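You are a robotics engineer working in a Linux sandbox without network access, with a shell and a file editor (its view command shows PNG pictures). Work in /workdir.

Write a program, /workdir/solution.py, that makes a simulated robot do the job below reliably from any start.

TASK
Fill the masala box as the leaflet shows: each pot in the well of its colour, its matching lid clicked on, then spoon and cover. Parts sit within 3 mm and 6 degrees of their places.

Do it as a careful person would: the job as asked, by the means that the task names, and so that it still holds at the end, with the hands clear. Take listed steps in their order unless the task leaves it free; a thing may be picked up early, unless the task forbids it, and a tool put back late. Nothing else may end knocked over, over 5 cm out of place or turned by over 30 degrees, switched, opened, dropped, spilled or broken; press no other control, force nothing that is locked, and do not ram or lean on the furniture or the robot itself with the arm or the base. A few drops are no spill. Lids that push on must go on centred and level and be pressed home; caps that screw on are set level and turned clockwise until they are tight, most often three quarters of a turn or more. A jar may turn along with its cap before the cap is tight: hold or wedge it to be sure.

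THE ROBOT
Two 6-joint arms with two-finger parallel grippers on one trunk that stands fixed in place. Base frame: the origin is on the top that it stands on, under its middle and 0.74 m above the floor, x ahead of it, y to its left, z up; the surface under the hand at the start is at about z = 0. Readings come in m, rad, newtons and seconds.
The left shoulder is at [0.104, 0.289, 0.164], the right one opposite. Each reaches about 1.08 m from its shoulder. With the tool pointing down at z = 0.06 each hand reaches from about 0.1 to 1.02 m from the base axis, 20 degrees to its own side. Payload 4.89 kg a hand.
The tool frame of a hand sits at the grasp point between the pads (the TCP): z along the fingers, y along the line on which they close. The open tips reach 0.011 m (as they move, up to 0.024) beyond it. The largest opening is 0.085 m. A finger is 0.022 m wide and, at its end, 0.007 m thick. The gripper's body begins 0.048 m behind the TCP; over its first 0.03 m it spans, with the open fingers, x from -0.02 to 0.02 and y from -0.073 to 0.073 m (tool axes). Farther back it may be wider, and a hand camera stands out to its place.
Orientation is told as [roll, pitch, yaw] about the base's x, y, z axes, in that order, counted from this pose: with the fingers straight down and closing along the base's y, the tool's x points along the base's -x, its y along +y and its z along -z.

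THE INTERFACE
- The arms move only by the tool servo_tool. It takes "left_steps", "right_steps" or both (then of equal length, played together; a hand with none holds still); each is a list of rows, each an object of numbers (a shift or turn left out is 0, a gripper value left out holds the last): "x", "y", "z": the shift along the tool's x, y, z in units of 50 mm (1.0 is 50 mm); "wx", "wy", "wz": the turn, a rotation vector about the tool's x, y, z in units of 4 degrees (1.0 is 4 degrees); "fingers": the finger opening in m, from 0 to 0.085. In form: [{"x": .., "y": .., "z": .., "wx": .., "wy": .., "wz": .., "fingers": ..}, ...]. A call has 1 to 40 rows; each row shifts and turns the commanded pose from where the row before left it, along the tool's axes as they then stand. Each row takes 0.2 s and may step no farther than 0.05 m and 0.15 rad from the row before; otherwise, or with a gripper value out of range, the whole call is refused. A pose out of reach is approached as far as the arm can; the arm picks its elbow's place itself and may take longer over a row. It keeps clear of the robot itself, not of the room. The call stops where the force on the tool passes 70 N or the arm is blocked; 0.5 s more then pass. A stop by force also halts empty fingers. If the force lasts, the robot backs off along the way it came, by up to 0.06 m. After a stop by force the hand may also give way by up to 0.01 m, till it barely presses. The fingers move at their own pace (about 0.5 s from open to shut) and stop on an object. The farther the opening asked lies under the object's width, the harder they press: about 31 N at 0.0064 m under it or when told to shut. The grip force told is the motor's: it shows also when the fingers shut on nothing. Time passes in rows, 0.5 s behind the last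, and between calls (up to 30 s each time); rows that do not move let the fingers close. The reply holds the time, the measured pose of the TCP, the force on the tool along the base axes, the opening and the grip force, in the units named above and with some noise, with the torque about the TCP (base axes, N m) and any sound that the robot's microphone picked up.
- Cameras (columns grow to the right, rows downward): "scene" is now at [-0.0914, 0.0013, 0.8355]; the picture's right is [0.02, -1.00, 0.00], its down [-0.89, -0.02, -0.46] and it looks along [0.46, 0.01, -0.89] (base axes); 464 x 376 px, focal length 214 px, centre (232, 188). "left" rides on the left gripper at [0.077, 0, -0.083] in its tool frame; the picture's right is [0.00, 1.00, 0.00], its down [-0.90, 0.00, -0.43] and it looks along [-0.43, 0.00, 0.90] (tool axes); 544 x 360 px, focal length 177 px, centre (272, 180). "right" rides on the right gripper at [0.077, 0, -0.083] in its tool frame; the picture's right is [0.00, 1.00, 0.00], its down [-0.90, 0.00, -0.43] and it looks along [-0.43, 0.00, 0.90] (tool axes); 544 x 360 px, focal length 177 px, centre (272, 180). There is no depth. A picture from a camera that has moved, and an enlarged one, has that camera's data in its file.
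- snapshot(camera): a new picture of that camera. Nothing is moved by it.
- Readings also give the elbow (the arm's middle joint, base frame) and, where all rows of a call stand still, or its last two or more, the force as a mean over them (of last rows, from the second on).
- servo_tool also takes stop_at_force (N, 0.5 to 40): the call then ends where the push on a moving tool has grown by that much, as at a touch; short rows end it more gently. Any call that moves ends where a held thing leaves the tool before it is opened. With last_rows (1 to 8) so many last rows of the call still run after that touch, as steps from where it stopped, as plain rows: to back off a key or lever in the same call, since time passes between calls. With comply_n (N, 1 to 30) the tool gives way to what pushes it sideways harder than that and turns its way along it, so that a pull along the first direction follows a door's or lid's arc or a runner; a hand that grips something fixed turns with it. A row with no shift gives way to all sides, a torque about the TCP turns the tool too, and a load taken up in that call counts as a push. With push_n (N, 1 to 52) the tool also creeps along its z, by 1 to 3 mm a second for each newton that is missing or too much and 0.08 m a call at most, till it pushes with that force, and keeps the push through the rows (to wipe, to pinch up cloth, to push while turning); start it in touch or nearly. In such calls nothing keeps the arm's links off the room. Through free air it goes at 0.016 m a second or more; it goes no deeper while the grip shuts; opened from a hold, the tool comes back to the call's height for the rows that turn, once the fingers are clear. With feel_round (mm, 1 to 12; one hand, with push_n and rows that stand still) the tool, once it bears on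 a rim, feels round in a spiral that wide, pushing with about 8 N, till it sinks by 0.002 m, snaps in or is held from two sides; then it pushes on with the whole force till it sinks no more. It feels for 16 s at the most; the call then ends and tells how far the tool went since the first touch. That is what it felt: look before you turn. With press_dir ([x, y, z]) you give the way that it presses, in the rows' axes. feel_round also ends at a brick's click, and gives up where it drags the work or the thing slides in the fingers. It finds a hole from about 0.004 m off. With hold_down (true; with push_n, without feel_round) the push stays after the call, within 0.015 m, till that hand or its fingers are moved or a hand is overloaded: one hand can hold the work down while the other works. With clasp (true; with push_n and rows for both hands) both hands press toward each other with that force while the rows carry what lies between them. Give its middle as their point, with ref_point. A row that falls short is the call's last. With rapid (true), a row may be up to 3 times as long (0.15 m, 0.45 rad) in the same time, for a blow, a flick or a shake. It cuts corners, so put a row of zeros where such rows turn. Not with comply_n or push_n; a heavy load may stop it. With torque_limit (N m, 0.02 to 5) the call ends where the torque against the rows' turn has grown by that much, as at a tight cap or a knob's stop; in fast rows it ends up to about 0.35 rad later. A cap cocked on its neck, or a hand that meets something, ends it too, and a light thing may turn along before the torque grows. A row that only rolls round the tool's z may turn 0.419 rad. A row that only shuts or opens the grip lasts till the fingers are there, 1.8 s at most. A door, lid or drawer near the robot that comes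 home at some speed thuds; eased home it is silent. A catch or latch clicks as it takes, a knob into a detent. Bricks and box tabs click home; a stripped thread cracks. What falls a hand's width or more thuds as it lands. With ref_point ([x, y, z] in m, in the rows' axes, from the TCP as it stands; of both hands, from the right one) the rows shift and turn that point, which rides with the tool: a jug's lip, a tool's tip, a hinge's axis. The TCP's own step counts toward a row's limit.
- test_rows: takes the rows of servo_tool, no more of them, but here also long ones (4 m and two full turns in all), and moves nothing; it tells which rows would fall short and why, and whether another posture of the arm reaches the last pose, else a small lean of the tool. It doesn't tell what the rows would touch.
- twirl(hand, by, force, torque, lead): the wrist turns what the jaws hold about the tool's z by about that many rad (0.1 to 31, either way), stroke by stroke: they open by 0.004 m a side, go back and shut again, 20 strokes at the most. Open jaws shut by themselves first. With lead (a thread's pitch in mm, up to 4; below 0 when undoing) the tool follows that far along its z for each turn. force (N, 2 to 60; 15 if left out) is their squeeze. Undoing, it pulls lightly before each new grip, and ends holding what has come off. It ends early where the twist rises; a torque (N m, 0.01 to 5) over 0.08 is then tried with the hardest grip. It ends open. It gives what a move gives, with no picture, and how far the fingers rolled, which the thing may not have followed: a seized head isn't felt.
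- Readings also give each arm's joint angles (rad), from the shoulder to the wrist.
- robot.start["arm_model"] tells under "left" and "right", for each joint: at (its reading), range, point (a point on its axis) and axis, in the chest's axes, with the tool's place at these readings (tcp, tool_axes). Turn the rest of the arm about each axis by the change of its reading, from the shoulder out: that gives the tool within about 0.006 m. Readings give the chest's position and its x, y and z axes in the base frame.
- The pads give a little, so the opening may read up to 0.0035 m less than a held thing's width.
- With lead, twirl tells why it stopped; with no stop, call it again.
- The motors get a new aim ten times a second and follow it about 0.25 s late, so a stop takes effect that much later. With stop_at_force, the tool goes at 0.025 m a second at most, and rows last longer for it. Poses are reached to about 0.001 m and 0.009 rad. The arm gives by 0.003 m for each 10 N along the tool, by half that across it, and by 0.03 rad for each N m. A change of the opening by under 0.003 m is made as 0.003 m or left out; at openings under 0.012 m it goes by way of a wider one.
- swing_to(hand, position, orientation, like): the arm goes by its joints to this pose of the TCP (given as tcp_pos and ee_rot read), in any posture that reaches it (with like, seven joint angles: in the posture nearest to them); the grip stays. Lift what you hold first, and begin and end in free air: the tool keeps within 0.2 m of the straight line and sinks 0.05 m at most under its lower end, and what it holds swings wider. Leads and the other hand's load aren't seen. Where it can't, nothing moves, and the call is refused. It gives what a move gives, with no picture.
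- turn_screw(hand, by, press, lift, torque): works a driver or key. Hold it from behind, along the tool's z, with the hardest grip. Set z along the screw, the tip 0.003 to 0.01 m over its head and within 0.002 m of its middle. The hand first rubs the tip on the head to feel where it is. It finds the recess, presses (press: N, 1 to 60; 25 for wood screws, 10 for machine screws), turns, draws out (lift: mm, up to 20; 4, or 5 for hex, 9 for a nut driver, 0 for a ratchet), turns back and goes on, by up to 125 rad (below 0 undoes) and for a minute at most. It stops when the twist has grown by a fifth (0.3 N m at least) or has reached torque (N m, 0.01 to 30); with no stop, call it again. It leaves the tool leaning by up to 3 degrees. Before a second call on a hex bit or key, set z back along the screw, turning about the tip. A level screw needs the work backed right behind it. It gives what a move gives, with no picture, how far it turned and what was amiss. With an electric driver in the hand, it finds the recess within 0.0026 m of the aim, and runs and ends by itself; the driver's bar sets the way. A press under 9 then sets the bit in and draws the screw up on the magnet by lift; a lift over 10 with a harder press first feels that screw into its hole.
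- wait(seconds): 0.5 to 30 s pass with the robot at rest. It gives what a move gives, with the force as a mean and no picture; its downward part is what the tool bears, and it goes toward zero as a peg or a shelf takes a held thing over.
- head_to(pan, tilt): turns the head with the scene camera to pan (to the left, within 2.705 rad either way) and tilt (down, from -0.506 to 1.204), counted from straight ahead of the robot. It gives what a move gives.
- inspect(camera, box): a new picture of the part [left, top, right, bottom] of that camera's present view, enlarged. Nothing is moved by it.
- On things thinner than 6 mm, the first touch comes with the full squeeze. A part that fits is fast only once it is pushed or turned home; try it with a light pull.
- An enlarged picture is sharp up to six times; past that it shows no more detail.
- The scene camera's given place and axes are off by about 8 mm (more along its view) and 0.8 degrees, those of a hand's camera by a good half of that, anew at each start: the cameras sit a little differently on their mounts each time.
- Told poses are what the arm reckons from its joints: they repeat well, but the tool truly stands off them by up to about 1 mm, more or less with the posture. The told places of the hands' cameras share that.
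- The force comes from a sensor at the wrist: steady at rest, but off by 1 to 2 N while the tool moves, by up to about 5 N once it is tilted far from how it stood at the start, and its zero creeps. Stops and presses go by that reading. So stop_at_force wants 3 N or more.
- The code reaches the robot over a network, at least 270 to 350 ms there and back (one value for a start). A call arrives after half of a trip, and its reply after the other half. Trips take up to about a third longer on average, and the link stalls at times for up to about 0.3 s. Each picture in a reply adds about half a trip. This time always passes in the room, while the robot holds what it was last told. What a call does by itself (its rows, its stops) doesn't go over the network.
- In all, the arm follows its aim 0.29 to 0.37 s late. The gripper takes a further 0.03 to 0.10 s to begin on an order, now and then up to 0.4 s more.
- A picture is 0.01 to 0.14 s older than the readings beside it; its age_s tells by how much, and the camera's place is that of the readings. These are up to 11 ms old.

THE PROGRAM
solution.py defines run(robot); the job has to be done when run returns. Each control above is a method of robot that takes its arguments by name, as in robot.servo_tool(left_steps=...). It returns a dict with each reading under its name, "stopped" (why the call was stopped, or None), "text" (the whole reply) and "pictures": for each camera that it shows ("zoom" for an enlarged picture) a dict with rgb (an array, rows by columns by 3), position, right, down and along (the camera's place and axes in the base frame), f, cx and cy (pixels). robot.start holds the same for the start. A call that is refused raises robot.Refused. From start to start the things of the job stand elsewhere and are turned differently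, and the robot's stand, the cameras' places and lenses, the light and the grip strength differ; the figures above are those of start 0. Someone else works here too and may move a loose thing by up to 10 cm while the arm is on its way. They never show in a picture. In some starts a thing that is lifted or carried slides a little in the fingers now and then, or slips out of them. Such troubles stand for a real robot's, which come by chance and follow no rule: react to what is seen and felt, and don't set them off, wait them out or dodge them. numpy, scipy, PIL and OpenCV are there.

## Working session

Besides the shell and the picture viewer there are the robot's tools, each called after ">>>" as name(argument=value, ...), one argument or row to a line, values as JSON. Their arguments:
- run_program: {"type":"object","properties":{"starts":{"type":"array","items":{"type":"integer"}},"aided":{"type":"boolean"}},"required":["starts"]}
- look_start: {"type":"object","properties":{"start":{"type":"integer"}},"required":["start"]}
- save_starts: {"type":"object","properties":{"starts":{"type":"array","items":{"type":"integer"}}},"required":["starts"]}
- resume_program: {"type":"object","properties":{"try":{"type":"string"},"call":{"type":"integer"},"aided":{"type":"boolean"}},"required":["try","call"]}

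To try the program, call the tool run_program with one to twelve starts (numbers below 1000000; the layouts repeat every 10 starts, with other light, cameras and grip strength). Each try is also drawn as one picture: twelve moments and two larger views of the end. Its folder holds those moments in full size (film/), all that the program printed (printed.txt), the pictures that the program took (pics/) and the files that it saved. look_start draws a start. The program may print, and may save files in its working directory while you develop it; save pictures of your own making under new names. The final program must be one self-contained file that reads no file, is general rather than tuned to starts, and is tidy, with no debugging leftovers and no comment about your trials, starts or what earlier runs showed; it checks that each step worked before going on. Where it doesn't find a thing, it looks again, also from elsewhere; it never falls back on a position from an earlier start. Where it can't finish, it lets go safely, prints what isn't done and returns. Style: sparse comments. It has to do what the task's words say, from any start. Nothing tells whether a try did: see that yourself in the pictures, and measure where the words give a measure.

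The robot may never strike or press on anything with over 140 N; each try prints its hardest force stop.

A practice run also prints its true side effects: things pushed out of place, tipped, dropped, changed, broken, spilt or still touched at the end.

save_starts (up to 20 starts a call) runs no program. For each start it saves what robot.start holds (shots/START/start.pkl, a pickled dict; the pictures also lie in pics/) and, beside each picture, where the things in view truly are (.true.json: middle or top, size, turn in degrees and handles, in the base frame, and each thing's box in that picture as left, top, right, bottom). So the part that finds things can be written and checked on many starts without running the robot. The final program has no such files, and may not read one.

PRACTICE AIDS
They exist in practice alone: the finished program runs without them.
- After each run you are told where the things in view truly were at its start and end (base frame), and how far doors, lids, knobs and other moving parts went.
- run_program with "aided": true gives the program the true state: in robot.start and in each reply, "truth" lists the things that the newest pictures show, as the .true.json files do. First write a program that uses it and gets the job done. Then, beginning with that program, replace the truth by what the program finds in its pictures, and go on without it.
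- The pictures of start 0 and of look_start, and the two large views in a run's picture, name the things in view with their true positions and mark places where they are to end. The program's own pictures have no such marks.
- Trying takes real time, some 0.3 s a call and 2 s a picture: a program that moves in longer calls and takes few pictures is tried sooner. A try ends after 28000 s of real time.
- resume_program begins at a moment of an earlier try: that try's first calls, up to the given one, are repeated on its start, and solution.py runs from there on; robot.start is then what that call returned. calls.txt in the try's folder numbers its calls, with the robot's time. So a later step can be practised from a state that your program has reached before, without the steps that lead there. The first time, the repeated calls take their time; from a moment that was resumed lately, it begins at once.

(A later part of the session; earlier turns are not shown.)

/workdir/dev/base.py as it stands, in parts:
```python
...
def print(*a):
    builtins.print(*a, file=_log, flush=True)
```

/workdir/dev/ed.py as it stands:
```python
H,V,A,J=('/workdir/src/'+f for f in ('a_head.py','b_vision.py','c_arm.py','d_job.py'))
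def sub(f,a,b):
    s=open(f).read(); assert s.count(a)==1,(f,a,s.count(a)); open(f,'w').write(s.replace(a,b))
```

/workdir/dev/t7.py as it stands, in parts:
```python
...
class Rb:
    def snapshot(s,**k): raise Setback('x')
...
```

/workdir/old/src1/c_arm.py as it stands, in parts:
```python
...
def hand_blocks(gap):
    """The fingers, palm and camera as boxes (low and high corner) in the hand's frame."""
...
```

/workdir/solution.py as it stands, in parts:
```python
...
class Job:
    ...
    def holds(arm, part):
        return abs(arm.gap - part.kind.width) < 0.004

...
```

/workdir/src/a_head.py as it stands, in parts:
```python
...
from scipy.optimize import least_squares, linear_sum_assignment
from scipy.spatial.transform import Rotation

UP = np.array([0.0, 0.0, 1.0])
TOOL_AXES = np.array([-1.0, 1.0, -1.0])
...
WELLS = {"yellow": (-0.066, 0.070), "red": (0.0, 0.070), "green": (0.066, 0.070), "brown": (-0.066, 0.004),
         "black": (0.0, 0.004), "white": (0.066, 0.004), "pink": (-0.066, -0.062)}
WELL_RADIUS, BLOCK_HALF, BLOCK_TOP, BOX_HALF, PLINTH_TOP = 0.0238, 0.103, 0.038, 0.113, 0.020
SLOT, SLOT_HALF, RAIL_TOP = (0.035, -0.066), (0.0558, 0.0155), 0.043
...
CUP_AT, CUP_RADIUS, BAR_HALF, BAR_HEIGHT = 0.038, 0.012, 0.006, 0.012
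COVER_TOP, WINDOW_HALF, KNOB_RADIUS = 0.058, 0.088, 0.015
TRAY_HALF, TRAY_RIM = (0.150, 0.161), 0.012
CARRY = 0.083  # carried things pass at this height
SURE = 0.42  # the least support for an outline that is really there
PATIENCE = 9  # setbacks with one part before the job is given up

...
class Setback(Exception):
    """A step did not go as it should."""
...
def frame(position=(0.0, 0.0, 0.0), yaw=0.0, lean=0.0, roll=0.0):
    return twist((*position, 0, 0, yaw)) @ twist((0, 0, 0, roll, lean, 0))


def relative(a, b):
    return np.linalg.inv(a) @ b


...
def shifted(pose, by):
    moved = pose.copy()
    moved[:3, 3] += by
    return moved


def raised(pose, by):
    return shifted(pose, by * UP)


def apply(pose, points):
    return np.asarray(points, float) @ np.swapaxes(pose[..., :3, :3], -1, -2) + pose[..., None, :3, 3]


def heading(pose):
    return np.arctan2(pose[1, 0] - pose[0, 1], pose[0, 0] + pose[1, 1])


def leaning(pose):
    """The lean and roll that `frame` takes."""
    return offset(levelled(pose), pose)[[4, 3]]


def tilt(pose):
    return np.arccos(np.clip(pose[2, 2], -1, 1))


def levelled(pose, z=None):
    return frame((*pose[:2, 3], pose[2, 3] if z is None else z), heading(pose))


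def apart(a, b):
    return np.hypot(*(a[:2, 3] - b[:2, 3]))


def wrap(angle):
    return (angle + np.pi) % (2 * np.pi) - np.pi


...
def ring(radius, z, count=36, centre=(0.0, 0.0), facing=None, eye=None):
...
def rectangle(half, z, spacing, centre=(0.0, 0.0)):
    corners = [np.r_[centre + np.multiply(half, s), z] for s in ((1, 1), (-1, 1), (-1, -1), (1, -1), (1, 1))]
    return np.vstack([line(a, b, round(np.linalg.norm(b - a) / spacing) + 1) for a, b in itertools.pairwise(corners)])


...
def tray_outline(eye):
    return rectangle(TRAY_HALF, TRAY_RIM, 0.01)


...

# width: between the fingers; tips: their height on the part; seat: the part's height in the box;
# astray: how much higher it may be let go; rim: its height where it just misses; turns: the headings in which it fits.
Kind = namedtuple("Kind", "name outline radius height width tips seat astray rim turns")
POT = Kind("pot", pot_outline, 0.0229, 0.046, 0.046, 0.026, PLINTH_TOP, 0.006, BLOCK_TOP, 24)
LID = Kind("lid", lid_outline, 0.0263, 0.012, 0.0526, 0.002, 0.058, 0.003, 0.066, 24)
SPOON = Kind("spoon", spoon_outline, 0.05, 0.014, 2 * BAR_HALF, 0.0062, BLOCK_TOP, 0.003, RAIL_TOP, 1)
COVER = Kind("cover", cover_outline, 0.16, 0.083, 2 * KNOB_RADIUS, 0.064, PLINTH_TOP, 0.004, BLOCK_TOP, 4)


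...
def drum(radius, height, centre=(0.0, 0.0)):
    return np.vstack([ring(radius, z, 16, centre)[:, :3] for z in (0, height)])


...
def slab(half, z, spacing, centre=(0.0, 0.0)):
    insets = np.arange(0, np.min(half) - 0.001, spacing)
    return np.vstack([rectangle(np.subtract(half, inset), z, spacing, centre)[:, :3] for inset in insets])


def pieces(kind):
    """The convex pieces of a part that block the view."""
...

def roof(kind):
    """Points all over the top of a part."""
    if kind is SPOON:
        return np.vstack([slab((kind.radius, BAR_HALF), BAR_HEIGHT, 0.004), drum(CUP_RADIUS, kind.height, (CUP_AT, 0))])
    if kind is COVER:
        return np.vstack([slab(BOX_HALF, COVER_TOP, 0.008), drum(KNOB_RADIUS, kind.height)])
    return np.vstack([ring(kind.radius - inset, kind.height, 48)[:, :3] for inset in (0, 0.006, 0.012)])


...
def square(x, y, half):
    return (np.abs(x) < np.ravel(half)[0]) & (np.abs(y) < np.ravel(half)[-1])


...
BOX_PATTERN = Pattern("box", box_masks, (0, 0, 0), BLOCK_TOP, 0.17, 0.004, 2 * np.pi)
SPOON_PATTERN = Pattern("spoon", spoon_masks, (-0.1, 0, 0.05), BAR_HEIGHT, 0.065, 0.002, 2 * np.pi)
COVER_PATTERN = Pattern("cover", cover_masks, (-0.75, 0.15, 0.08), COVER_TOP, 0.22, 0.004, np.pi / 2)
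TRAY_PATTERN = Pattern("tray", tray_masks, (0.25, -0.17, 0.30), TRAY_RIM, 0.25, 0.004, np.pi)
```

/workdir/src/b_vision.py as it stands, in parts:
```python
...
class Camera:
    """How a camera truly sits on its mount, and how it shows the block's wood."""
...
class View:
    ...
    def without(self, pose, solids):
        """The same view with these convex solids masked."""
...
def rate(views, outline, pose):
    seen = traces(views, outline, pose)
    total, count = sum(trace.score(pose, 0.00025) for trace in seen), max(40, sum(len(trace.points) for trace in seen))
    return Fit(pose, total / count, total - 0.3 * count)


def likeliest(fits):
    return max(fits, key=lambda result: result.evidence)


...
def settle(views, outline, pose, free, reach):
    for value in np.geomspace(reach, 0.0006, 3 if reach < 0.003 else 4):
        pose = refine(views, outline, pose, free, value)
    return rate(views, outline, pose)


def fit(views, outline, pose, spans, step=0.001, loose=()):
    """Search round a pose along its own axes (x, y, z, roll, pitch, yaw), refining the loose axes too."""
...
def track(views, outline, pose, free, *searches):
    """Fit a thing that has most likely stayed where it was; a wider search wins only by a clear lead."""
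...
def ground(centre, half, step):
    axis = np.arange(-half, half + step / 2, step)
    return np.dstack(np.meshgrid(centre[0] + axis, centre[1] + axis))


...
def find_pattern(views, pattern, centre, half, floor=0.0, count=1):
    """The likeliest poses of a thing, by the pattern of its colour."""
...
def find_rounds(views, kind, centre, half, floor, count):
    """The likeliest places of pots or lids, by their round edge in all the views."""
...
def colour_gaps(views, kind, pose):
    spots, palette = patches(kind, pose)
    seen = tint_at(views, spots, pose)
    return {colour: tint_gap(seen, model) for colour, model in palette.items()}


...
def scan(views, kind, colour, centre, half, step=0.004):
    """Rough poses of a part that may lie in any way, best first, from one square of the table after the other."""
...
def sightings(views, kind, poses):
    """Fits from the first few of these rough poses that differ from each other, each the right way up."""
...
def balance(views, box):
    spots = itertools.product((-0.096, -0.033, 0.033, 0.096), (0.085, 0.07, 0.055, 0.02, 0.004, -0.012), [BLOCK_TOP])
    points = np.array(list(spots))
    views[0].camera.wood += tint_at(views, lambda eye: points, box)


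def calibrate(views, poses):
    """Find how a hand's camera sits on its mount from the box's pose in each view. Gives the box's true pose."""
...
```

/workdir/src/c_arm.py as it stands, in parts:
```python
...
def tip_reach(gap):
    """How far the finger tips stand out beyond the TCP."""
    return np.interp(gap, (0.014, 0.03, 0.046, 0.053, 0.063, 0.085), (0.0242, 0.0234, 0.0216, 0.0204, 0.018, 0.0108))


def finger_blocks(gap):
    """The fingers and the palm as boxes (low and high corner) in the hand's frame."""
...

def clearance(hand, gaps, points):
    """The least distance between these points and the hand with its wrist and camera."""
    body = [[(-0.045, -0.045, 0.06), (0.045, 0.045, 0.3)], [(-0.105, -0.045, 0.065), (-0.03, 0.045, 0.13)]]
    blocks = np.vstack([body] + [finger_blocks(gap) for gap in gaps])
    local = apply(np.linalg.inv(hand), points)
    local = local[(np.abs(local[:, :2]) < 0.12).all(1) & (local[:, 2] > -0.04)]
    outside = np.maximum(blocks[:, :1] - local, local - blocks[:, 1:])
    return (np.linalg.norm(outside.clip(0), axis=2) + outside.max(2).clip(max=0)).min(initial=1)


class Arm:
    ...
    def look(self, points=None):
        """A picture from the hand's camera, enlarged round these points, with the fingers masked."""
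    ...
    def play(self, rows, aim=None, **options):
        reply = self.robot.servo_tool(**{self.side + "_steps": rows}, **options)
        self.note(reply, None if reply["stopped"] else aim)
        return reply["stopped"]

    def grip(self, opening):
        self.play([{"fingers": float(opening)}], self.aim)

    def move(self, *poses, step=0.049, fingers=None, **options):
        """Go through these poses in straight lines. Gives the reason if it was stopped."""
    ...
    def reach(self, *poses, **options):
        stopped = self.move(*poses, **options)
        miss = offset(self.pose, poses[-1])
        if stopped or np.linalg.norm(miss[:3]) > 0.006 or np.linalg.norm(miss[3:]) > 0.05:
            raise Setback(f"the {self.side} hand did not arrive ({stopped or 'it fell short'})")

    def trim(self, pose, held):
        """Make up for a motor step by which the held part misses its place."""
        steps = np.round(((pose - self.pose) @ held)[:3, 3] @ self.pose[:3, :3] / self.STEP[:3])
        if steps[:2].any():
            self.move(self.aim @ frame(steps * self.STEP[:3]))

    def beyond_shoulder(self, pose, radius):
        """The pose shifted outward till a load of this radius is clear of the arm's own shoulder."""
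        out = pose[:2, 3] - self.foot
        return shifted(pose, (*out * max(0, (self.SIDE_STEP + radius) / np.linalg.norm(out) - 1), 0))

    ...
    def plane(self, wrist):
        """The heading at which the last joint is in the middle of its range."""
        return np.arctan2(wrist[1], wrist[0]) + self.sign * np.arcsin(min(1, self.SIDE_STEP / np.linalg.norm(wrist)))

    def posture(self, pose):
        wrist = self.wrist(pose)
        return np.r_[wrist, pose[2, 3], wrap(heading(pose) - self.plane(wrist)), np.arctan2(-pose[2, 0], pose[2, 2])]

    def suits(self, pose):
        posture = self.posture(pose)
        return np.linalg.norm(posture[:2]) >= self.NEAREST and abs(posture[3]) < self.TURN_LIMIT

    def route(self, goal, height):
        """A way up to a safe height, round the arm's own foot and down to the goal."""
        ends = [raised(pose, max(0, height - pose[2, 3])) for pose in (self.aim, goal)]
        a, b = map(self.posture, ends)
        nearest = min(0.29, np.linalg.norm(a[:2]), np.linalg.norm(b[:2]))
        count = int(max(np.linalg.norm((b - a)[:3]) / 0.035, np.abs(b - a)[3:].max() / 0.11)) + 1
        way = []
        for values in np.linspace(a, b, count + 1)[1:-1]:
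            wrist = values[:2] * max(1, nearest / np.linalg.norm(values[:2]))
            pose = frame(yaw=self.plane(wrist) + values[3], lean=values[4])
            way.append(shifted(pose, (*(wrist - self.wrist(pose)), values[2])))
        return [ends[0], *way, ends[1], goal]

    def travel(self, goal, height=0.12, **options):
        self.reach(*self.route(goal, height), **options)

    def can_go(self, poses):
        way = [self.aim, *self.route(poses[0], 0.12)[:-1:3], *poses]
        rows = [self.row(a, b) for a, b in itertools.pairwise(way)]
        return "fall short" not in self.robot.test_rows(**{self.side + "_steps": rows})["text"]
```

```bash
cd /workdir/dev; cat > e5.py <<'E'
from ed import *
sub(H,'''# width: between the fingers; tips: their height on the part; seat: the part's height in the box;
# astray: how much higher it may be let go; rim: its height where it just misses; turns: the headings in which it fits.
Kind = namedtuple("Kind", "name outline radius height width tips seat astray rim turns")
POT = Kind("pot", pot_outline, 0.0229, 0.046, 0.046, 0.026, PLINTH_TOP, 0.006, BLOCK_TOP, 24)
LID = Kind("lid", lid_outline, 0.0263, 0.012, 0.0526, 0.002, 0.058, 0.003, 0.066, 24)
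SPOON = Kind("spoon", spoon_outline, 0.05, 0.014, 2 * BAR_HALF, 0.0062, BLOCK_TOP, 0.003, RAIL_TOP, 1)
COVER = Kind("cover", cover_outline, 0.16, 0.083, 2 * KNOB_RADIUS, 0.064, PLINTH_TOP, 0.004, BLOCK_TOP, 4)
''','''# width: between the fingers; hold: the height at which they take the part; depth: how far their tips pass it;
# seat: the part's height in the box; astray: how much higher it may be let go; rim: its height where it just misses;
# turns: the number of headings in which it fits.
Kind = namedtuple("Kind", "name outline radius height width hold depth seat astray rim turns")
POT = Kind("pot", pot_outline, 0.0229, 0.046, 0.046, 0.036, 0.01, PLINTH_TOP, 0.006, BLOCK_TOP, 24)
LID = Kind("lid", lid_outline, 0.0263, 0.012, 0.0526, 0.0065, 0.0045, 0.058, 0.003, 0.066, 24)
SPOON = Kind("spoon", spoon_outline, 0.05, 0.014, 2 * BAR_HALF, 0.009, 0.0028, BLOCK_TOP, 0.003, RAIL_TOP, 1)
COVER = Kind("cover", cover_outline, 0.16, 0.083, 2 * KNOB_RADIUS, 0.072, 0.008, PLINTH_TOP, 0.004, BLOCK_TOP, 4)
''')
sub(H,'''def roof(kind):
    """Points all over the top of a part."""
    if kind is SPOON:
        return np.vstack([slab((kind.radius, BAR_HALF), BAR_HEIGHT, 0.004), drum(CUP_RADIUS, kind.height, (CUP_AT, 0))])
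    if kind is COVER:
        return np.vstack([slab(BOX_HALF, COVER_TOP, 0.008), drum(KNOB_RADIUS, kind.height)])
    return np.vstack([ring(kind.radius - inset, kind.height, 48)[:, :3] for inset in (0, 0.006, 0.012)])
''','''def skin(kind):
    """Points all over a part."""
    if kind is SPOON:
        return np.vstack([slab((kind.radius, BAR_HALF), z, 0.004) for z in (0, BAR_HEIGHT)]
                         + [drum(CUP_RADIUS, kind.height, (CUP_AT, 0))])
    if kind is COVER:
        return np.vstack([slab(BOX_HALF, COVER_TOP, 0.008), drum(KNOB_RADIUS, kind.height)])
    wall = [ring(kind.radius, z, 48)[:, :3] for z in np.linspace(0, kind.height, int(kind.height / 0.008) + 1)]
    return np.vstack(wall + [drum(kind.radius - inset, kind.height) for inset in (0.006, 0.012)])
''')
sub(H,'''def levelled(pose, z=None):''','''def pitch(pose):
    return np.arctan2(pose[0, 2], pose[2, 2])


def levelled(pose, z=None):''')
sub(H,'''PATIENCE = 9''','''STEEP = 0.62  # a part that is held at a greater angle cannot be set into the box
SIDEWAYS = 1.35  # a part that is held at a greater angle can be passed to the other hand
PATIENCE = 9''')
sub(H,'''# Poses
''','''class NoWay(Setback):
    """The hand has no room or reach for a step."""


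# Poses
''')
sub(H,'''from scipy.spatial.transform''','''from scipy.spatial import KDTree
from scipy.spatial.transform''')
sub(A,'''def clearance(hand, gaps, points):
    """The least distance between these points and the hand with its wrist and camera."""
    body = [[(-0.045, -0.045, 0.06), (0.045, 0.045, 0.3)], [(-0.105, -0.045, 0.065), (-0.03, 0.045, 0.13)]]
    blocks = np.vstack([body] + [finger_blocks(gap) for gap in gaps])
''','''def hand_blocks(gaps):
    """The fingers at each of these openings, the wrist and the camera."""
    body = [[(-0.045, -0.045, 0.06), (0.045, 0.045, 0.3)], [(-0.105, -0.045, 0.065), (-0.03, 0.045, 0.13)]]
    return np.vstack([body] + [finger_blocks(gap) for gap in gaps])


def hand_skin(gaps):
    return np.vstack([list(itertools.product(*(np.linspace(a, b, int((b - a) / 0.007) + 2) for a, b in block.T)))
                      for block in hand_blocks(gaps)])


def clearance(hand, blocks, points):
    """The least distance from the hand's blocks to these points, or to a plane just under the table."""
    floor = hand[2, 3] + (blocks * hand[2, :3]).min(1).sum(1).min() + 0.003
''')
sub(A,'''.min(initial=1)''','''.min(initial=floor)''')
sub(A,'''np.arctan2(-pose[2, 0], pose[2, 2])]''','''leaning(pose)]''')
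sub(A,'''frame(yaw=self.plane(wrist) + values[3], lean=values[4])''','''frame((0, 0, 0), self.plane(wrist) + values[3], *values[4:])''')
sub(A,'''    def beyond_shoulder(''','''    def holds(self, kind):
        return abs(self.gap - kind.width) < 0.004

    def beyond_shoulder(''')
sub(A,'''    def can_go(self, poses):
        way = [self.aim, *self.route(poses[0], 0.12)[:-1:3], *poses]''','''    def can_go(self, *poses):
        way = [self.aim, *self.route(poses[0], 0.12)[:-1:3], *poses]''')
E
python3 e5.py; cat > /workdir/src/d_job.py <<'E'


# The job

class Part:
    def __init__(self, kind, colour=""):
        self.kind, self.colour = kind, colour
        self.seat = frame((*WELLS.get(colour, SLOT if kind is SPOON else (0, 0)), kind.seat))
        self.opening = kind.width + (0.011 if colour else 0.016)
        self.fingers = hand_blocks((self.opening, kind.width))
        self.pose = None  # where it was last seen
        self.held = None  # its pose in the hand
        self.seated = None  # its pose in the box
        self.lost = True  # it has to be looked for
        self.fallen = False  # it may lie in any way
        self.clicked = False
        self.setbacks, self.tried = 0, []

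    def __str__(self):
        return f"{self.colour} {self.kind.name}".strip()

    @property
    def done(self):
        return self.seated is not None and (self.clicked or self.kind is not LID)

    def sunk_outline(self, eye):
        curve = self.kind.outline(eye)
        return curve[curve[:, 2] + self.kind.seat >= BLOCK_TOP]

    def spans(self, across):
        return across, across, 0, 0, 0, 0 if self.colour else across / self.kind.radius

    def looks_right(self, views, found, least=SURE):
        if found.support < least or not self.colour:
            return found.support >= least
        gaps = colour_gaps(views, self.kind, found.pose)
        return gaps[self.colour] < min(0.4, *gaps.values()) + 0.1

    def surroundings(self, pose, margin):
        return apply(pose, drum(self.kind.radius + margin, self.kind.height))

    def grasp(self, turn, lean):
        """The hand that takes the part at this turn about its axis.

        A leaning hand takes it near the pads' lower corner. A fallen part's top is left free for the other hand.
        """
        kind, pose = self.kind, self.pose @ frame(yaw=turn)
        level, point = -pitch(np.linalg.inv(pose)[:, (0, 1, 2)]) * -1, kind.hold * UP
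        if abs(wrap(level + lean)) > STEEP:
            point = (-0.028 * (kind is SPOON), 0, kind.height - kind.hold)
        side = np.clip(0.02 * lean, -0.007, 0.007)
        rise = (0.011 - abs(side)) * abs(np.sin(lean)) - kind.depth
        return pose @ frame(point, lean=level) @ frame(rise * UP, lean=lean) @ frame((-side, 0, tip_reach(kind.width)))

    def top_grasp(self, turn):
        return self.pose @ frame((self.kind.hold - self.kind.depth + tip_reach(self.kind.width)) * UP, turn)

    def turns(self):
        count = {POT: 36, LID: 36, SPOON: 2, COVER: 4}[self.kind]
        return np.arange(count) * 2 * np.pi / count

    def turn_of(self, hand):
        return np.arctan2(-self.pose[:3, 0] @ hand[:3, 1], self.pose[:3, 1] @ hand[:3, 1])

    def settings(self, pose, held):
        """The hands that set the part down there, in each heading that fits."""
        turns = np.arange(self.kind.turns) * 2 * np.pi / self.kind.turns
        return [pose @ frame(yaw=turn) @ np.linalg.inv(held) for turn in turns]

    def hover(self, hand):
        """From where both the held part and its seat are seen."""
        ahead = 0 if self.kind is COVER else 0.055
        return shifted(hand, frame(yaw=heading(hand))[:3, :3] @ (ahead, 0, CARRY - self.kind.seat))


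def approach(hand):
    """From where the part is looked at, down to where it is taken."""
    up = hand[2, :3] * (1, 0, 1)
    above = hand @ frame(0.022 * up / np.linalg.norm(up))
    return [above @ frame(0.05 * UP), above, hand]


class Job:
    def __init__(self, robot):
        self.robot = robot
        self.left, self.right = Arm(robot, "left"), Arm(robot, "right")
        self.arm, self.idle = self.left, self.right
        self.pots, self.lids = ({colour: Part(kind, colour) for colour in WELLS} for kind in (POT, LID))
        self.spoon, self.cover = Part(SPOON), Part(COVER)
        self.small = [*self.pots.values(), *self.lids.values(), self.spoon]
        self.parts = [*self.small, self.cover]
        self.box = self.tray = self.cover_place = None

    def do(self):
        self.persist(self.glance)
        for arm in (self.right, self.left):
            self.work_with(arm)
            self.persist(self.adjust)
        self.fill()
        while not self.cover.done:
            self.attend(self.cover)
        self.park(self.arm)

    @staticmethod
    def persist(step):
        for attempt in range(3):
            with contextlib.suppress(Setback):
                return step(attempt)
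        return step(3)

    def work_with(self, arm):
        if arm is not self.arm:
            self.park(self.arm)
            self.arm, self.idle = arm, self.arm

    def park(self, arm):
        """Lift an idle hand away. The right shoulder is turned back, since the left hand reaches across."""
        turn, z = (0.35, 0.63) if arm is self.right else (0, 0.45)
        goal = frame((*arm.foot, z), turn) @ frame((0.4, -arm.sign * arm.SIDE_STEP, 0))
        self.persist(lambda attempt: arm.travel(goal, 0.36 if abs(arm.pose[1, 3]) > 0.5 else 0.2 + 0.04 * attempt))

    @staticmethod
    def stand_aside(arm, **options):
        arm.travel(frame((0.42, 0.9 * arm.foot[1], 0.48)), 0.3, **options)

    # Finding things

    def box_outline(self, eye):
        return box_outline(eye, [part for part in self.small if part.colour and part.seated is not None])

    def glance(self, attempt):
        """Find the box and the cover roughly with the head's camera."""
        picture = self.robot.start["pictures"]["scene"]
        if attempt:
            for arm in (self.left, self.right):
                self.stand_aside(arm)
            self.robot.head_to(pan=0.1 * attempt * (-1) ** attempt, tilt=1.1)
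            picture = self.robot.snapshot(camera="scene")["pictures"]["scene"]
        views = [View(picture, Camera())]
        box = likeliest(fit(views, box_outline, pose, (0.006, 0.006, 0, 0, 0, 0.06), 0.003)
                        for pose in find_pattern(views, BOX_PATTERN, (0.3, 0), 0.45, count=2))
        if box.support < SURE:
            raise Setback("the box was not found")
        balance(views, box.pose)
        cover = likeliest(fit(views, cover_outline, pose, (0.009, 0.009, 0, 0, 0, 0.08), 0.003)
                          for pose in find_pattern(views, COVER_PATTERN, (0.3, -0.3), 0.4, count=4)
                          if apart(pose, box.pose) > 2 * BLOCK_HALF)
        if cover.support < 0.3:
            raise Setback("the cover was not found")
        self.box = box.pose
        self.cover.pose = self.cover_place = cover.pose

    def behind(self, view):
        """The view with what the hand holds masked."""
        for part in self.parts:
            if part.held is not None:
                view = view.without(self.arm.pose @ part.held, pieces(part.kind))
        return view

    def seek(self, outline, pattern, last, rise=0.0, lean=0.0):
        """Find the box or the cover near where it was, allowing for this much height and tilt."""
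        spans, step = (0.009, 0.009, rise, lean, lean, 0.03), 0.005 if lean else 0.003
        for yaw, ahead in ((0, 0.04), (0.8, 0.08), (-0.8, 0.08), (0, -0.02)):
            hand = frame((*last[:2, 3], 0.24), yaw, 0.15) @ frame((ahead, 0, 0))
            if self.arm.suits(hand):
                self.arm.travel(hand, 0.2)
                views = [self.behind(self.arm.look())]
                guesses = [fit(views, outline, levelled(last, 0), (0.12, 0.12, 0, 0, 0, 0.16), 0.004).pose,
                           *find_pattern(views, pattern, last[:2, 3], 0.3)]
                best = likeliest(fit(views, outline, pose, spans, step) for pose in guesses)
                if best.support > SURE:
                    return best.pose if lean else levelled(best.pose, 0)
        raise Setback(f"the {pattern.name} was not found")

    def set_box(self, pose):
        self.box = pose
        for part in self.parts:
            if part.seated is not None:
                part.pose = pose @ part.seated

    def follow_box(self, views):
        """Confirm the box's pose in these views."""
        box = track(views, self.box_outline, self.box, [0, 1, 5], ((0.005, 0.005, 0, 0, 0, 0.03), 0.0012))
        if box.support < SURE:
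            self.set_box(self.seek(self.box_outline, BOX_PATTERN, self.box))
            raise Setback("the box is not where it was")
        self.set_box(box.pose)

    def view_box(self, stands, radius):
        """Views of the box from these stands: heading, side step and height."""
        arm, views = self.arm, []
        for yaw, side, z in stands:
            hand = frame((*self.box[:2, 3], z), arm.sign * yaw) @ frame((0.02, side, 0))
            if arm.suits(hand):
                arm.travel(hand, fingers=0.085)
                views.append(arm.look(apply(self.box, drum(radius, BLOCK_TOP))))
        return views

    def adjust(self, attempt):
        """Calibrate a hand's camera on the box. Till then, the camera may be well off along its view."""
        self.box = self.seek(box_outline, BOX_PATTERN, self.box, 0.021)
        stands = [(1.0, 0.04, 0.17), (1.0, -0.04, 0.13), (0, 0, 0.15), (-1.1, -0.04, 0.17), (-1.1, 0.04, 0.13)]
        views = self.view_box(np.add(stands, (-0.15 * attempt, 0, 0.01 * attempt)), 0.15)
        if len(views) >= 3:
            spans = 0.018, 0.018, 0.021, 0, 0, 0.03
            box = calibrate(views, [fit([view], box_outline, self.box, spans, 0.003, (3, 4)).pose for view in views])
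            if min(rate([view], box_outline, box).support for view in views) > 0.6:
                self.box = box
                balance(views, box)
                return
        self.arm.camera.mount = np.eye(4)
        raise Setback(f"the {self.arm.side} camera's views of the box do not agree")

    def in_seat(self, views, part):
        return fit(views, part.sunk_outline, self.box @ part.seat, part.spans(0.002))

    def sits(self, views, part, least=SURE):
        """Whether these views show the part in its seat (a lid: more clearly than the bare pot). Notes its pose."""
        found = self.in_seat(views, part)
        if part.kind is LID:
            least = max(least - 0.12, self.in_seat(views, self.pots[part.colour]).support)
        if not part.looks_right(views, found, least) or apart(self.box @ part.seat, found.pose) > 0.003:
            return False
        part.pose, part.seated = found.pose, relative(self.box, found.pose)
        part.lost = part.fallen = False
        return True

    def audit(self):
        """See that the parts put in the box are still in their seats, unless a fallen one may hide them."""
        views = self.view_box([(0.4, 0, 0.18), (-0.9, 0, 0.18)], 0.19)
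        self.follow_box(views)
        for part in reversed(self.small):
            hidden = part.kind is POT and self.lids[part.colour].seated is not None
            hidden |= any(other.fallen for other in self.small)
            if part.seated is not None and not hidden and not self.sits(views, part):
                part.seated, part.lost, part.clicked = None, True, False
                part.setbacks += 1
        return views

    def survey(self, attempt):
        """Look over the box and the table for all the small parts that stand upright."""
        self.work_with(self.left)
        arm, box_views = self.left, self.audit()
        views = list(box_views)
        swing = 0.3 * np.sin(2.2 * attempt)
        for bearing, radius, lean in ((-1.3, 0.24, 0.35), (-0.6, 0.24, 0.35), (0.25, 0.24, 0.35),
                                      (0.05, 0.42, 0.1), (-0.5, 0.42, 0.1)):
            hand = frame((*arm.foot, 0.19), bearing + swing * radius / 0.3) @ frame((radius, 0, 0), lean=lean)
            if (self.tray is None or clearance(hand, hand_blocks([0.085]), self.leaflet()) > 0.01) and arm.can_go(hand):
                arm.travel(hand)
                views.append(arm.look(apply(hand @ arm.eye, [(-0.3, -0.27, 0.27), (0.3, 0.1, 0.27)])))
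        self.take_stock(views)
        for part in self.small:
            if part.lost and (part.kind is not LID or self.pots[part.colour].seated is not None):
                self.sits(box_views, part, 0.55)

    def lies_free(self, pose):
        """Whether a place is on the table or tray, outside the box and not behind the leaflet's foot."""
        behind = pose[0, 3] > self.far_edge() and abs(pose[1, 3] - self.box[1, 3]) < 0.3
        return not behind and not square(*relative(self.box, pose)[:2, 3], BOX_HALF) and -0.003 < pose[2, 3] < 0.008

    def take_stock(self, views):
        area = (0.28, 0.2), 0.45
        tray = likeliest(fit(views, tray_outline, pose, (0.006, 0.006, 0, 0, 0, 0.05), 0.002)
                         for pose in find_pattern(views, TRAY_PATTERN, *area, count=2))
        self.tray = tray.pose if tray.support > SURE else self.tray
        loose = [part for part in self.small if part.seated is None]
        fits = [(fit(views, kind.outline, pose, (0.002, 0.002), 0.0015, (2,)), kind)
                for kind in (POT, LID) if any(part.kind is kind for part in loose)
                for pose in find_rounds(views, kind, *area, 0.002, 20) if self.lies_free(pose)]
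        kept = []
        for found, kind in sorted(fits, key=lambda item: -item[0].support):
            alone = all(apart(found.pose, other.pose) > 0.04 for other, _, _ in kept)
            if found.support > 0.35 and self.lies_free(found.pose) and alone:
                kept.append((found, kind, colour_gaps(views, kind, found.pose)))
        merit = np.zeros((len(loose), len(kept)))
        for (row, part), (column, (found, kind, gaps)) in itertools.product(enumerate(loose), enumerate(kept)):
            merit[row, column] = max(0, found.support - gaps[part.colour]) if kind is part.kind else 0
        seen = {loose[row]: kept[column][0].pose for row, column in zip(*linear_sum_assignment(-merit))
                if merit[row, column] > 0.15}
        if self.spoon in loose:
            fits = [fit(views, spoon_outline, pose @ frame(yaw=turn), (0.006, 0.003, 0, 0, 0, 0.08), 0.0015, (2,))
                    for pose in find_pattern(views, SPOON_PATTERN, *area, 0.002, 4) for turn in (0, np.pi)]
            if fits := [found for found in fits if found.support > SURE and self.lies_free(found.pose)]:
                seen[self.spoon] = likeliest(fits).pose
        for part in loose:
            part.pose, part.lost = seen.get(part, part.pose), part not in seen

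    def look_round(self, centre, radius):
        """Slanting views of a place from four sides."""
        arm, views = self.arm, []
        for turn in np.array([2.3, 0.8, -0.8, -2.3]) * np.copysign(1, arm.posture(arm.pose)[3]):
            yaw = arm.plane(centre - arm.foot) + turn
            eye = np.clip(centre - 0.14 * frame(yaw=yaw)[:2, 0], (0.12, -0.45), (self.far_edge(), 0.55))
            hand = arm.beyond_shoulder(frame((*eye, 0.22), yaw) @ frame((0.077, 0, 0)), 0.14)
            if arm.can_go(hand):
                arm.travel(hand, 0.22, fingers=0.085)
                views.append(arm.look(drum(radius, 0.08, centre)))
        return views

    def search(self, part, centre, half):
        """The poses in which a part is seen round a place, likeliest first. The parts that are known are masked."""
        views = seen = self.look_round(centre, half + 0.05)
        for other in self.small:
            if other is not part and not other.lost:
                outline = other.kind.outline if other.seated is None else other.sunk_outline
                found = settle(seen, outline, other.pose, [0, 1], 0.002)
                if found.support > 0.55:
                    views = [view.without(found.pose, pieces(other.kind)) for view in views]
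        fits = sightings(views, part.kind, scan(views, part.kind, part.colour, centre, half))
        fits = [found for found in fits if found.evidence > 30 and part.looks_right(views, found)]
        return [found.pose for found in sorted(fits, key=lambda found: -found.evidence)]

    def hunt(self, part, last):
        """Find a part that may lie in any way: where a survey saw it, where it was lost, then round that place."""
        guesses = [] if part.lost else [part.pose]
        centres = [last[:2, 3], *ring(0.22, 0, 6, last[:2, 3])[:, :2]]
        while guesses or centres:
            if not guesses:
                centre = np.minimum(centres.pop(0), (self.far_edge(), 0.55))
                for pose in self.search(part, centre, 0.144):
                    guesses += [pose] * (len(guesses) < 2 and all(apart(pose, other) > 0.03 for other in guesses))
            elif poses := self.search(part, apply(guesses.pop(0), [part.kind.height / 2 * UP])[0, :2], 0):
                part.pose, part.lost, part.fallen = poses[0], False, True
                return
        part.pose, part.lost = last, True
        raise Setback(f"the {part} was not found")

    def locate(self, part):
        if part is not self.cover:
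            last = shifted(self.box, (0, 0.3, 0)) if part.pose is None else part.pose
            self.survey(part.setbacks)
            if part.lost or part.fallen:
                self.hunt(part, last)
            return
        self.work_with(self.right)
        if not part.fallen or not self.sits(self.view_box([(0, 0, 0.2)], 0.17), part):
            part.pose = self.seek(cover_outline, COVER_PATTERN, part.pose, 0.04 * part.fallen, 0.22 * part.fallen)
            part.lost, self.cover_place = False, self.cover_place if part.fallen else part.pose

    # Planning

    def far_edge(self):
        if self.tray is None:
            return self.box[0, 3] + 0.18
        return max(apply(self.tray, tray_outline(None)[:, :3])[:, 0].max(), self.box[0, 3] + BOX_HALF)

    def leaflet(self):
        """Points on the leaflet, which leans back behind the work."""
        y, z = ground((self.box[1, 3], 0), 0.3, 0.015).reshape(-1, 2).T
        return np.c_[self.far_edge() + 0.015 + 0.2 * z, y, z][z >= 0]

    def obstacles(self, part):
        """Points on everything but this part."""
        box = [slab(BLOCK_HALF, BLOCK_TOP, 0.006), rectangle(BOX_HALF, PLINTH_TOP, 0.005)[:, :3],
               rectangle(SLOT_HALF, RAIL_TOP, 0.004, SLOT)[:, :3]]
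        clouds = [apply(self.box, np.vstack(box)), self.leaflet()]
        if self.tray is not None:
            clouds += [apply(self.tray, rectangle(np.subtract(TRAY_HALF, inset), TRAY_RIM, 0.003)[:, :3])
                       for inset in (0, 0.004)]
        return np.vstack(clouds + [apply(other.pose, skin(other.kind)) for other in self.parts
                                   if other is not part and other.pose is not None])

    def free_spots(self, part):
        spots = ground((0.33, self.box[1, 3] + 0.1), 0.33, 0.03).reshape(-1, 2)
        spots = spots[(spots[:, 0] > 0.22) & (spots[:, 0] < self.far_edge() - 0.06)]
        room = KDTree(self.obstacles(part)[:, :2]).query(spots)[0].clip(max=part.kind.radius + 0.04)
        return spots[np.argsort(0.05 * np.linalg.norm(spots - self.arm.pose[:2, 3], axis=1) - room)[:8]]

    @staticmethod
    def choose(arm, part, ways, points, bother=lambda hand: 0):
        """Of these ways for the hand, the handiest with room round it that the arm can follow."""
        options = []
        for way in ways:
            rooms = [clearance(pose, part.fingers, points) for pose in way if arm.suits(pose)]
            if len(rooms) == len(way) and rooms[0] > 0.003:
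                hand, posture = way[-1], arm.posture(way[-1])
                repeats = sum(apart(hand, old) < 0.02 and tilt(relative(hand, old)) < 0.3
                              and abs(heading(relative(hand, old))) < 0.3 for old in part.tried)
                options.append((400 * max(0, 0.005 - min(rooms)) + 1.2 * tilt(hand) + 0.7 * repeats + bother(hand)
                                + 20 * max(0, 0.285 - np.linalg.norm(posture[:2])) + 0.15 * abs(heading(hand))
                                + 0.05 * abs(posture[3] - arm.posture(arm.pose)[3]), way))
        for _, way in sorted(options, key=lambda option: option[0])[:30]:
            if arm.can_go(*way):
                part.tried.append(way[-1])
                return way[-1]
        raise NoWay(f"the hand cannot get there with the {part}")

    # Handling

    def fill(self):
        """Bring in the small parts in their order, till a last look shows them all in their seats."""
        while waiting := [part for part in self.small if not part.done]:
            self.attend(max(waiting, key=lambda part: part.held is not None or part.fallen))
            if all(part.done for part in self.small):
                self.persist(lambda attempt: self.audit())

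    def attend(self, part):
        """Take a part from where it stands as far as it will go."""
        try:
            if part.lost:
                self.locate(part)
            if part.seated is None:
                if part.held is None:
                    self.pick(part)
                if tilt(part.held) > SIDEWAYS:
                    self.hand_over(part)
                self.place(part)
                self.examine(part)
            if not part.done:
                self.click(part)
        except Setback as setback:
            part.setbacks += 1
            self.withdraw(part)
            if part.setbacks >= PATIENCE:
                raise
            if part.held is not None and (isinstance(setback, NoWay) or part.setbacks % 3 == 0):
                with contextlib.suppress(Setback):
                    self.put_back(part)

    def withdraw(self, part):
        arm = self.arm
        if part.held is not None and not arm.holds(part.kind):
            here = arm.pose @ part.held
            part.pose = shifted(here, np.clip((part.pose - here)[:3, 3], -0.05, 0.05))
            part.held, part.lost, part.fallen = None, True, True
        elif part.held is None and 0.004 < arm.gap < part.opening - 0.003:
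            arm.grip(part.opening)
        if arm.pose[2, 3] < 0.12:
            arm.move(*approach(arm.aim)[1::-1], step=0.02)

    def spot(self, part, span):
        """Look closely at a part that lies where it was last seen."""
        outline, step = part.kind.outline, max(0.001, span / 6)
        views = [self.arm.look(part.surroundings(part.pose, span + 0.008))]
        if tilt(part.pose) < 0.06:
            found = fit(views, outline, levelled(part.pose), part.spans(span), step, (2,))
        else:
            found = track(views, outline, part.pose, [0, 1, 2], ((span, span, span), step))
        if not (found.support > 0.35 if part.fallen else part.looks_right(views, found)):
            part.lost = True
            raise Setback(f"the {part} is not where it was")
        part.pose = found.pose

    def pick(self, part):
        def bother(hand):
            held = relative(hand, part.pose)
            direct = tilt(held) < STEEP and any(map(arm.suits, part.settings(self.box @ part.seat, held)))
            return 0 if direct else 0.8 if tilt(held) > SIDEWAYS else 2

        far = part is self.cover or np.linalg.norm(part.pose[:2, 3] - self.left.foot) > 0.75
        self.work_with(arm := self.right if far else self.left)
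        hands = [part.grasp(turn, lean) for turn in part.turns() for lean in (0, 0.17, 0.33, 0.46, 0.58, -0.17, -0.33)]
        hand = self.choose(arm, part, [approach(hand) for hand in hands if tilt(hand) < STEEP], self.obstacles(part), bother)
        turn, lean = part.turn_of(hand), -pitch(np.linalg.inv(hand))
        arm.travel(approach(hand)[0], fingers=part.opening)
        self.spot(part, 0.006)
        _, above, hand = approach(part.grasp(turn, lean))
        arm.reach(above, stop_at_force=5)
        arm.move(hand, step=0.003, stop_at_force=4)
        if arm.pose[2, 3] > hand[2, 3] + 0.002:
            raise Setback(f"the fingers met something beside the {part}")
        self.spot(part, 0.003)
        self.close_on(arm, part)
        away, above, _ = approach(arm.aim)
        arm.reach(above, arm.beyond_shoulder(away, part.kind.radius), step=0.02)

    @staticmethod
    def close_on(arm, part):
        held = relative(arm.pose, part.pose @ frame(yaw=part.turn_of(arm.pose) if part.colour else 0))
        arm.grip(0)
        if not arm.holds(part.kind):
            part.lost = part.held is None
            raise Setback(f"the fingers missed the {part}")
        part.held, part.tried = shifted(held, (0, -held[1, 3], 0)), []
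        part.fallen = part.clicked = False

    def weigh_up(self, part, view):
        """See how the part lies in the fingers; it may have slid."""
        free = [0, 1, 2] if part.colour else [0, 1, 2, 5]
        if part is self.cover:
            searches = [((0.006, 0.006, 0.006, 0.02, 0.2, 0.04), 0.003)]
        else:
            searches = [((0.009, 0, 0.009, 0, swing), 0.0015) for swing in (0, 0.3)]
        found = track([view], part.kind.outline, self.arm.pose @ part.held, free, *searches)
        if not self.arm.holds(part.kind) or found.support < 0.3:
            raise Setback(f"the {part} was not seen in the fingers")
        part.held = relative(self.arm.pose, found.pose)

    def hand_over(self, part):
        """Pass a part that is held by its side or foot to the other hand, which takes it by its top."""
        giver, taker = self.arm, self.idle
        side = np.sign(pitch(part.held))
        yaw = -side * giver.sign * np.pi / 4
        try:
            self.stand_aside(taker, fingers=part.opening)
            giver.travel(frame((0.33, 0.06 * np.sign(yaw), 0.35), yaw, side * np.pi / 2 - pitch(part.held)), 0.2)
            self.weigh_up(part, giver.look(part.surroundings(giver.pose @ part.held, 0.015)))
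            part.pose = giver.pose @ part.held
            ways = [[hand @ frame(0.06 * UP), hand] for hand in map(part.top_grasp, part.turns())]
            hand = self.choose(taker, part, ways, apply(giver.pose, hand_skin((giver.gap, part.opening))))
            turn = part.turn_of(hand)
            taker.travel(hand @ frame(0.06 * UP))
            for span in (0.006, 0.003):
                views = [taker.look(part.surroundings(part.pose, 0.015))]
                found = track(views, part.kind.outline, part.pose, [0, 1, 2], ((span, span, span), 0.001))
                if found.support < 0.3:
                    raise Setback(f"the {part} was not seen in the other hand")
                part.pose = found.pose
                taker.reach(part.top_grasp(turn), step=0.01, stop_at_force=6)
            self.close_on(taker, part)
            giver.grip(part.opening)
            self.arm, self.idle = taker, giver
            taker.reach(taker.aim @ frame(0.07 * UP), step=0.015)
        except Setback:
            if self.idle is taker and apart(taker.pose, giver.pose) < 0.06:
                taker.grip(part.opening)
                taker.move(taker.aim @ frame(0.07 * UP), step=0.015)
            for arm in (taker, giver):
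                self.stand_aside(arm)
            raise
        finally:
            self.park(self.idle)

    def place(self, part):
        arm = self.arm
        hands = [hand for hand in part.settings(self.box @ part.seat, part.held) if tilt(hand) < STEEP + 0.1]
        hand = self.choose(arm, part, [[part.hover(hand), hand] for hand in hands], self.obstacles(part))
        home, hover = relative(self.box, hand @ part.held), part.hover(hand)
        arm.travel(hover, hover[2, 3])
        view = arm.look(np.vstack([part.surroundings(arm.pose @ part.held, 0.01),
                                   apply(self.box @ home, drum(0.07, 0.02))]))
        self.weigh_up(part, view)
        views = [self.behind(view)]
        self.follow_box(views)
        seat = self.box @ home
        if part.kind is LID:
            pot = self.pots[part.colour]
            if not self.sits(views, pot):
                raise Setback(f"the {pot} was not seen in its well")
            seat[:2, 3] = pot.pose[:2, 3]
        above = raised(seat @ np.linalg.inv(part.held), CARRY - part.kind.seat)
        arm.reach(above, step=0.03)
        arm.trim(above, part.held)
        self.lower(part, seat)
        self.let_go(part)

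    def lower(self, part, seat):
        """Set the held part into its seat; where it stands on the rim, feel round for the way in."""
        arm, kind = self.arm, part.kind
        step, force = (0.002, 5) if kind is LID else (0.003, 7)
        arm.heard = ""
        arm.move(raised(arm.aim, kind.seat - CARRY - 0.002), step=step, stop_at_force=force)
        for width in (2, 4, None):
            if not arm.holds(kind):
                raise Setback(f"the {part} slipped out")
            if (arm.pose @ part.held)[2, 3] < kind.seat + kind.astray:
                return
            view = arm.look(part.surroundings(arm.pose @ part.held, 0.07))
            self.weigh_up(part, view)
            pose = arm.pose @ part.held
            if pose[2, 3] < kind.seat + kind.astray:
                return
            in_place = rate([self.behind(view)], self.box_outline, self.box).support > 0.3
            if not width or not in_place or pose[2, 3] > kind.rim + 0.003 or apart(pose, seat) > 0.003:
                raise Setback(f"the {part} did not go in")
            arm.play([{}] * 3, push_n=8, feel_round=width, press_dir=(-arm.pose[2, :3] * TOOL_AXES).tolist())

    def let_go(self, part):
        """Open the fingers and rise. The part counts as fallen till it is seen."""
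        part.pose, part.held, part.lost, part.fallen = self.arm.pose @ part.held, None, True, True
        self.arm.grip(part.opening)
        self.arm.reach(*approach(self.arm.aim)[1::-1], step=0.03)

    def put_back(self, part):
        """Set the held part down in a free place, upright if it will go so, to take it anew."""
        arm, hands = self.arm, part.settings(self.cover_place, part.held)
        if part is not self.cover:
            lean = np.clip(-pitch(part.held), -0.58, 0.58) * (tilt(part.held) < SIDEWAYS)
            low = apply(frame(lean=lean) @ part.held, skin(part.kind))[:, 2].min()
            hands = [frame((*spot, 0.003 - low), arm.plane(spot - arm.foot) + turn, lean)
                     for spot in self.free_spots(part) for turn in (-1.9, -1.2, 1.2, 1.9)]
        hand = self.choose(arm, part, [[raised(hand, CARRY), hand] for hand in hands], self.obstacles(part))
        arm.travel(raised(hand, CARRY), hand[2, 3] + CARRY)
        arm.move(raised(hand, -0.006), step=0.003, stop_at_force=5)
        self.let_go(part)
        part.fallen = tilt(part.pose) > 0.1

    def examine(self, part):
        """See from above whether the part sits in its seat."""
        part.seated, part.lost, part.fallen = None, True, True
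        views = [self.arm.look(part.surroundings(part.pose, 0 if part is self.cover else 0.06))]
        self.follow_box([views[0].without(part.pose, pieces(part.kind))])
        if not self.sits(views, part):
            raise Setback(f"the {part} does not sit in its place")

    def click(self, lid):
        """Press a lid home with the shut finger tips."""
        def press(yaw):
            return frame((*lid.pose[:2, 3], LID.seat + LID.height + tip_reach(0)), yaw)

        arm = self.arm
        if arm.gap < LID.width or tilt(arm.pose) > 0.05 or apart(arm.pose, lid.pose) > 0.01:
            ways = [approach(press(yaw)) for yaw in np.arange(-3, 3.1, 0.5)]
            arm.travel(approach(self.choose(arm, lid, ways, self.obstacles(lid)))[0], fingers=lid.opening)
            self.examine(lid)
        hand = press(heading(arm.pose))
        arm.reach(raised(hand, 0.02), fingers=0)
        arm.move(raised(hand, -0.006), step=0.002, stop_at_force=3)
        if abs(arm.pose[2, 3] - hand[2, 3]) < 0.003:
            arm.play([{"z": 0.04}] * (6 + min(len(lid.tried), 4) - 1) + [{}] * 3)
        arm.move(raised(arm.pose, 0.05))
        if "snap" not in arm.heard:
            raise Setback(f"the {lid} did not click")
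        lid.clicked, arm.heard = True, ""

    def give_up(self):
        """Set down what is held and lift the hands clear."""
        arm = self.arm
        for part in self.parts:
            if part.held is not None:
                with contextlib.suppress(Setback):
                    self.put_back(part)
            if part.held is not None:
                arm.move(raised(arm.pose, -arm.pose[2, 3]), step=0.003, stop_at_force=5)
                arm.grip(part.opening)
        arm.move(raised(arm.pose, max(0, 0.2 - arm.pose[2, 3])))


def run(robot):
    job = Job(robot)
    try:
        job.do()
    except (Setback, robot.Refused) as reason:
        job.give_up()
        undone = ", ".join(str(part) for part in job.parts if not part.done)
        print(f"Stopped: {reason}. Not done: {undone or 'nothing'}.")
    else:
        print("The box is filled and covered.")
E
cat > e6.py <<'E'
from ed import *
sub(J,"-pitch(np.linalg.inv(pose)[:, (0, 1, 2)]) * -1,","pitch(np.linalg.inv(pose)),")
E
python3 e6.py; paste -d'|' - - < t2.log
```

```text
0:66 yep 17s T q0.70 e118 g0.04 #0 1 F e67 q0.53 g0.04 t162 d3|0:90 rep 23s T q0.59 e148 g0.12 #3 1 F e119 q0.68 g0.03 t161 d212
0:168 brp 47s T q0.68 e159 g0.04 #35 1 F e72 q0.50 g0.23 t15 d137|0:192 blp 71s T q0.62 e162 g0.11 #0 1 F e91 q0.61 g0.08 t161 d213
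0:237 pip 24s T q0.60 e78 g0.01 #1 1 F e79 q0.63 g0.05 t161 d272|11:186 yel 17s T q0.58 e162 g0.07 #2 1 F e69 q0.45 g0.33 t94 d4
0:216 whp 80s T NONE F e33 q0.39 g0.25 t51 d94|2:184 yel 18s T NONE F e161 q0.56 g0.21 t158 d1
2:208 rel 18s T q0.74 e276 g0.07 #0 1 F e220 q0.65 g0.08 t160 d4|2:387 bll 63s T q0.63 e200 g0.06 #1 1 F e147 q0.54 g0.06 t153 d3
2:411 whl 68s T q0.73 e171 g0.03 #1 1 F e114 q0.50 g0.02 t155 d2|3:69 yep 23s T q0.61 e191 g0.11 #0 1 F e69 q0.42 g0.10 t86 d7
```

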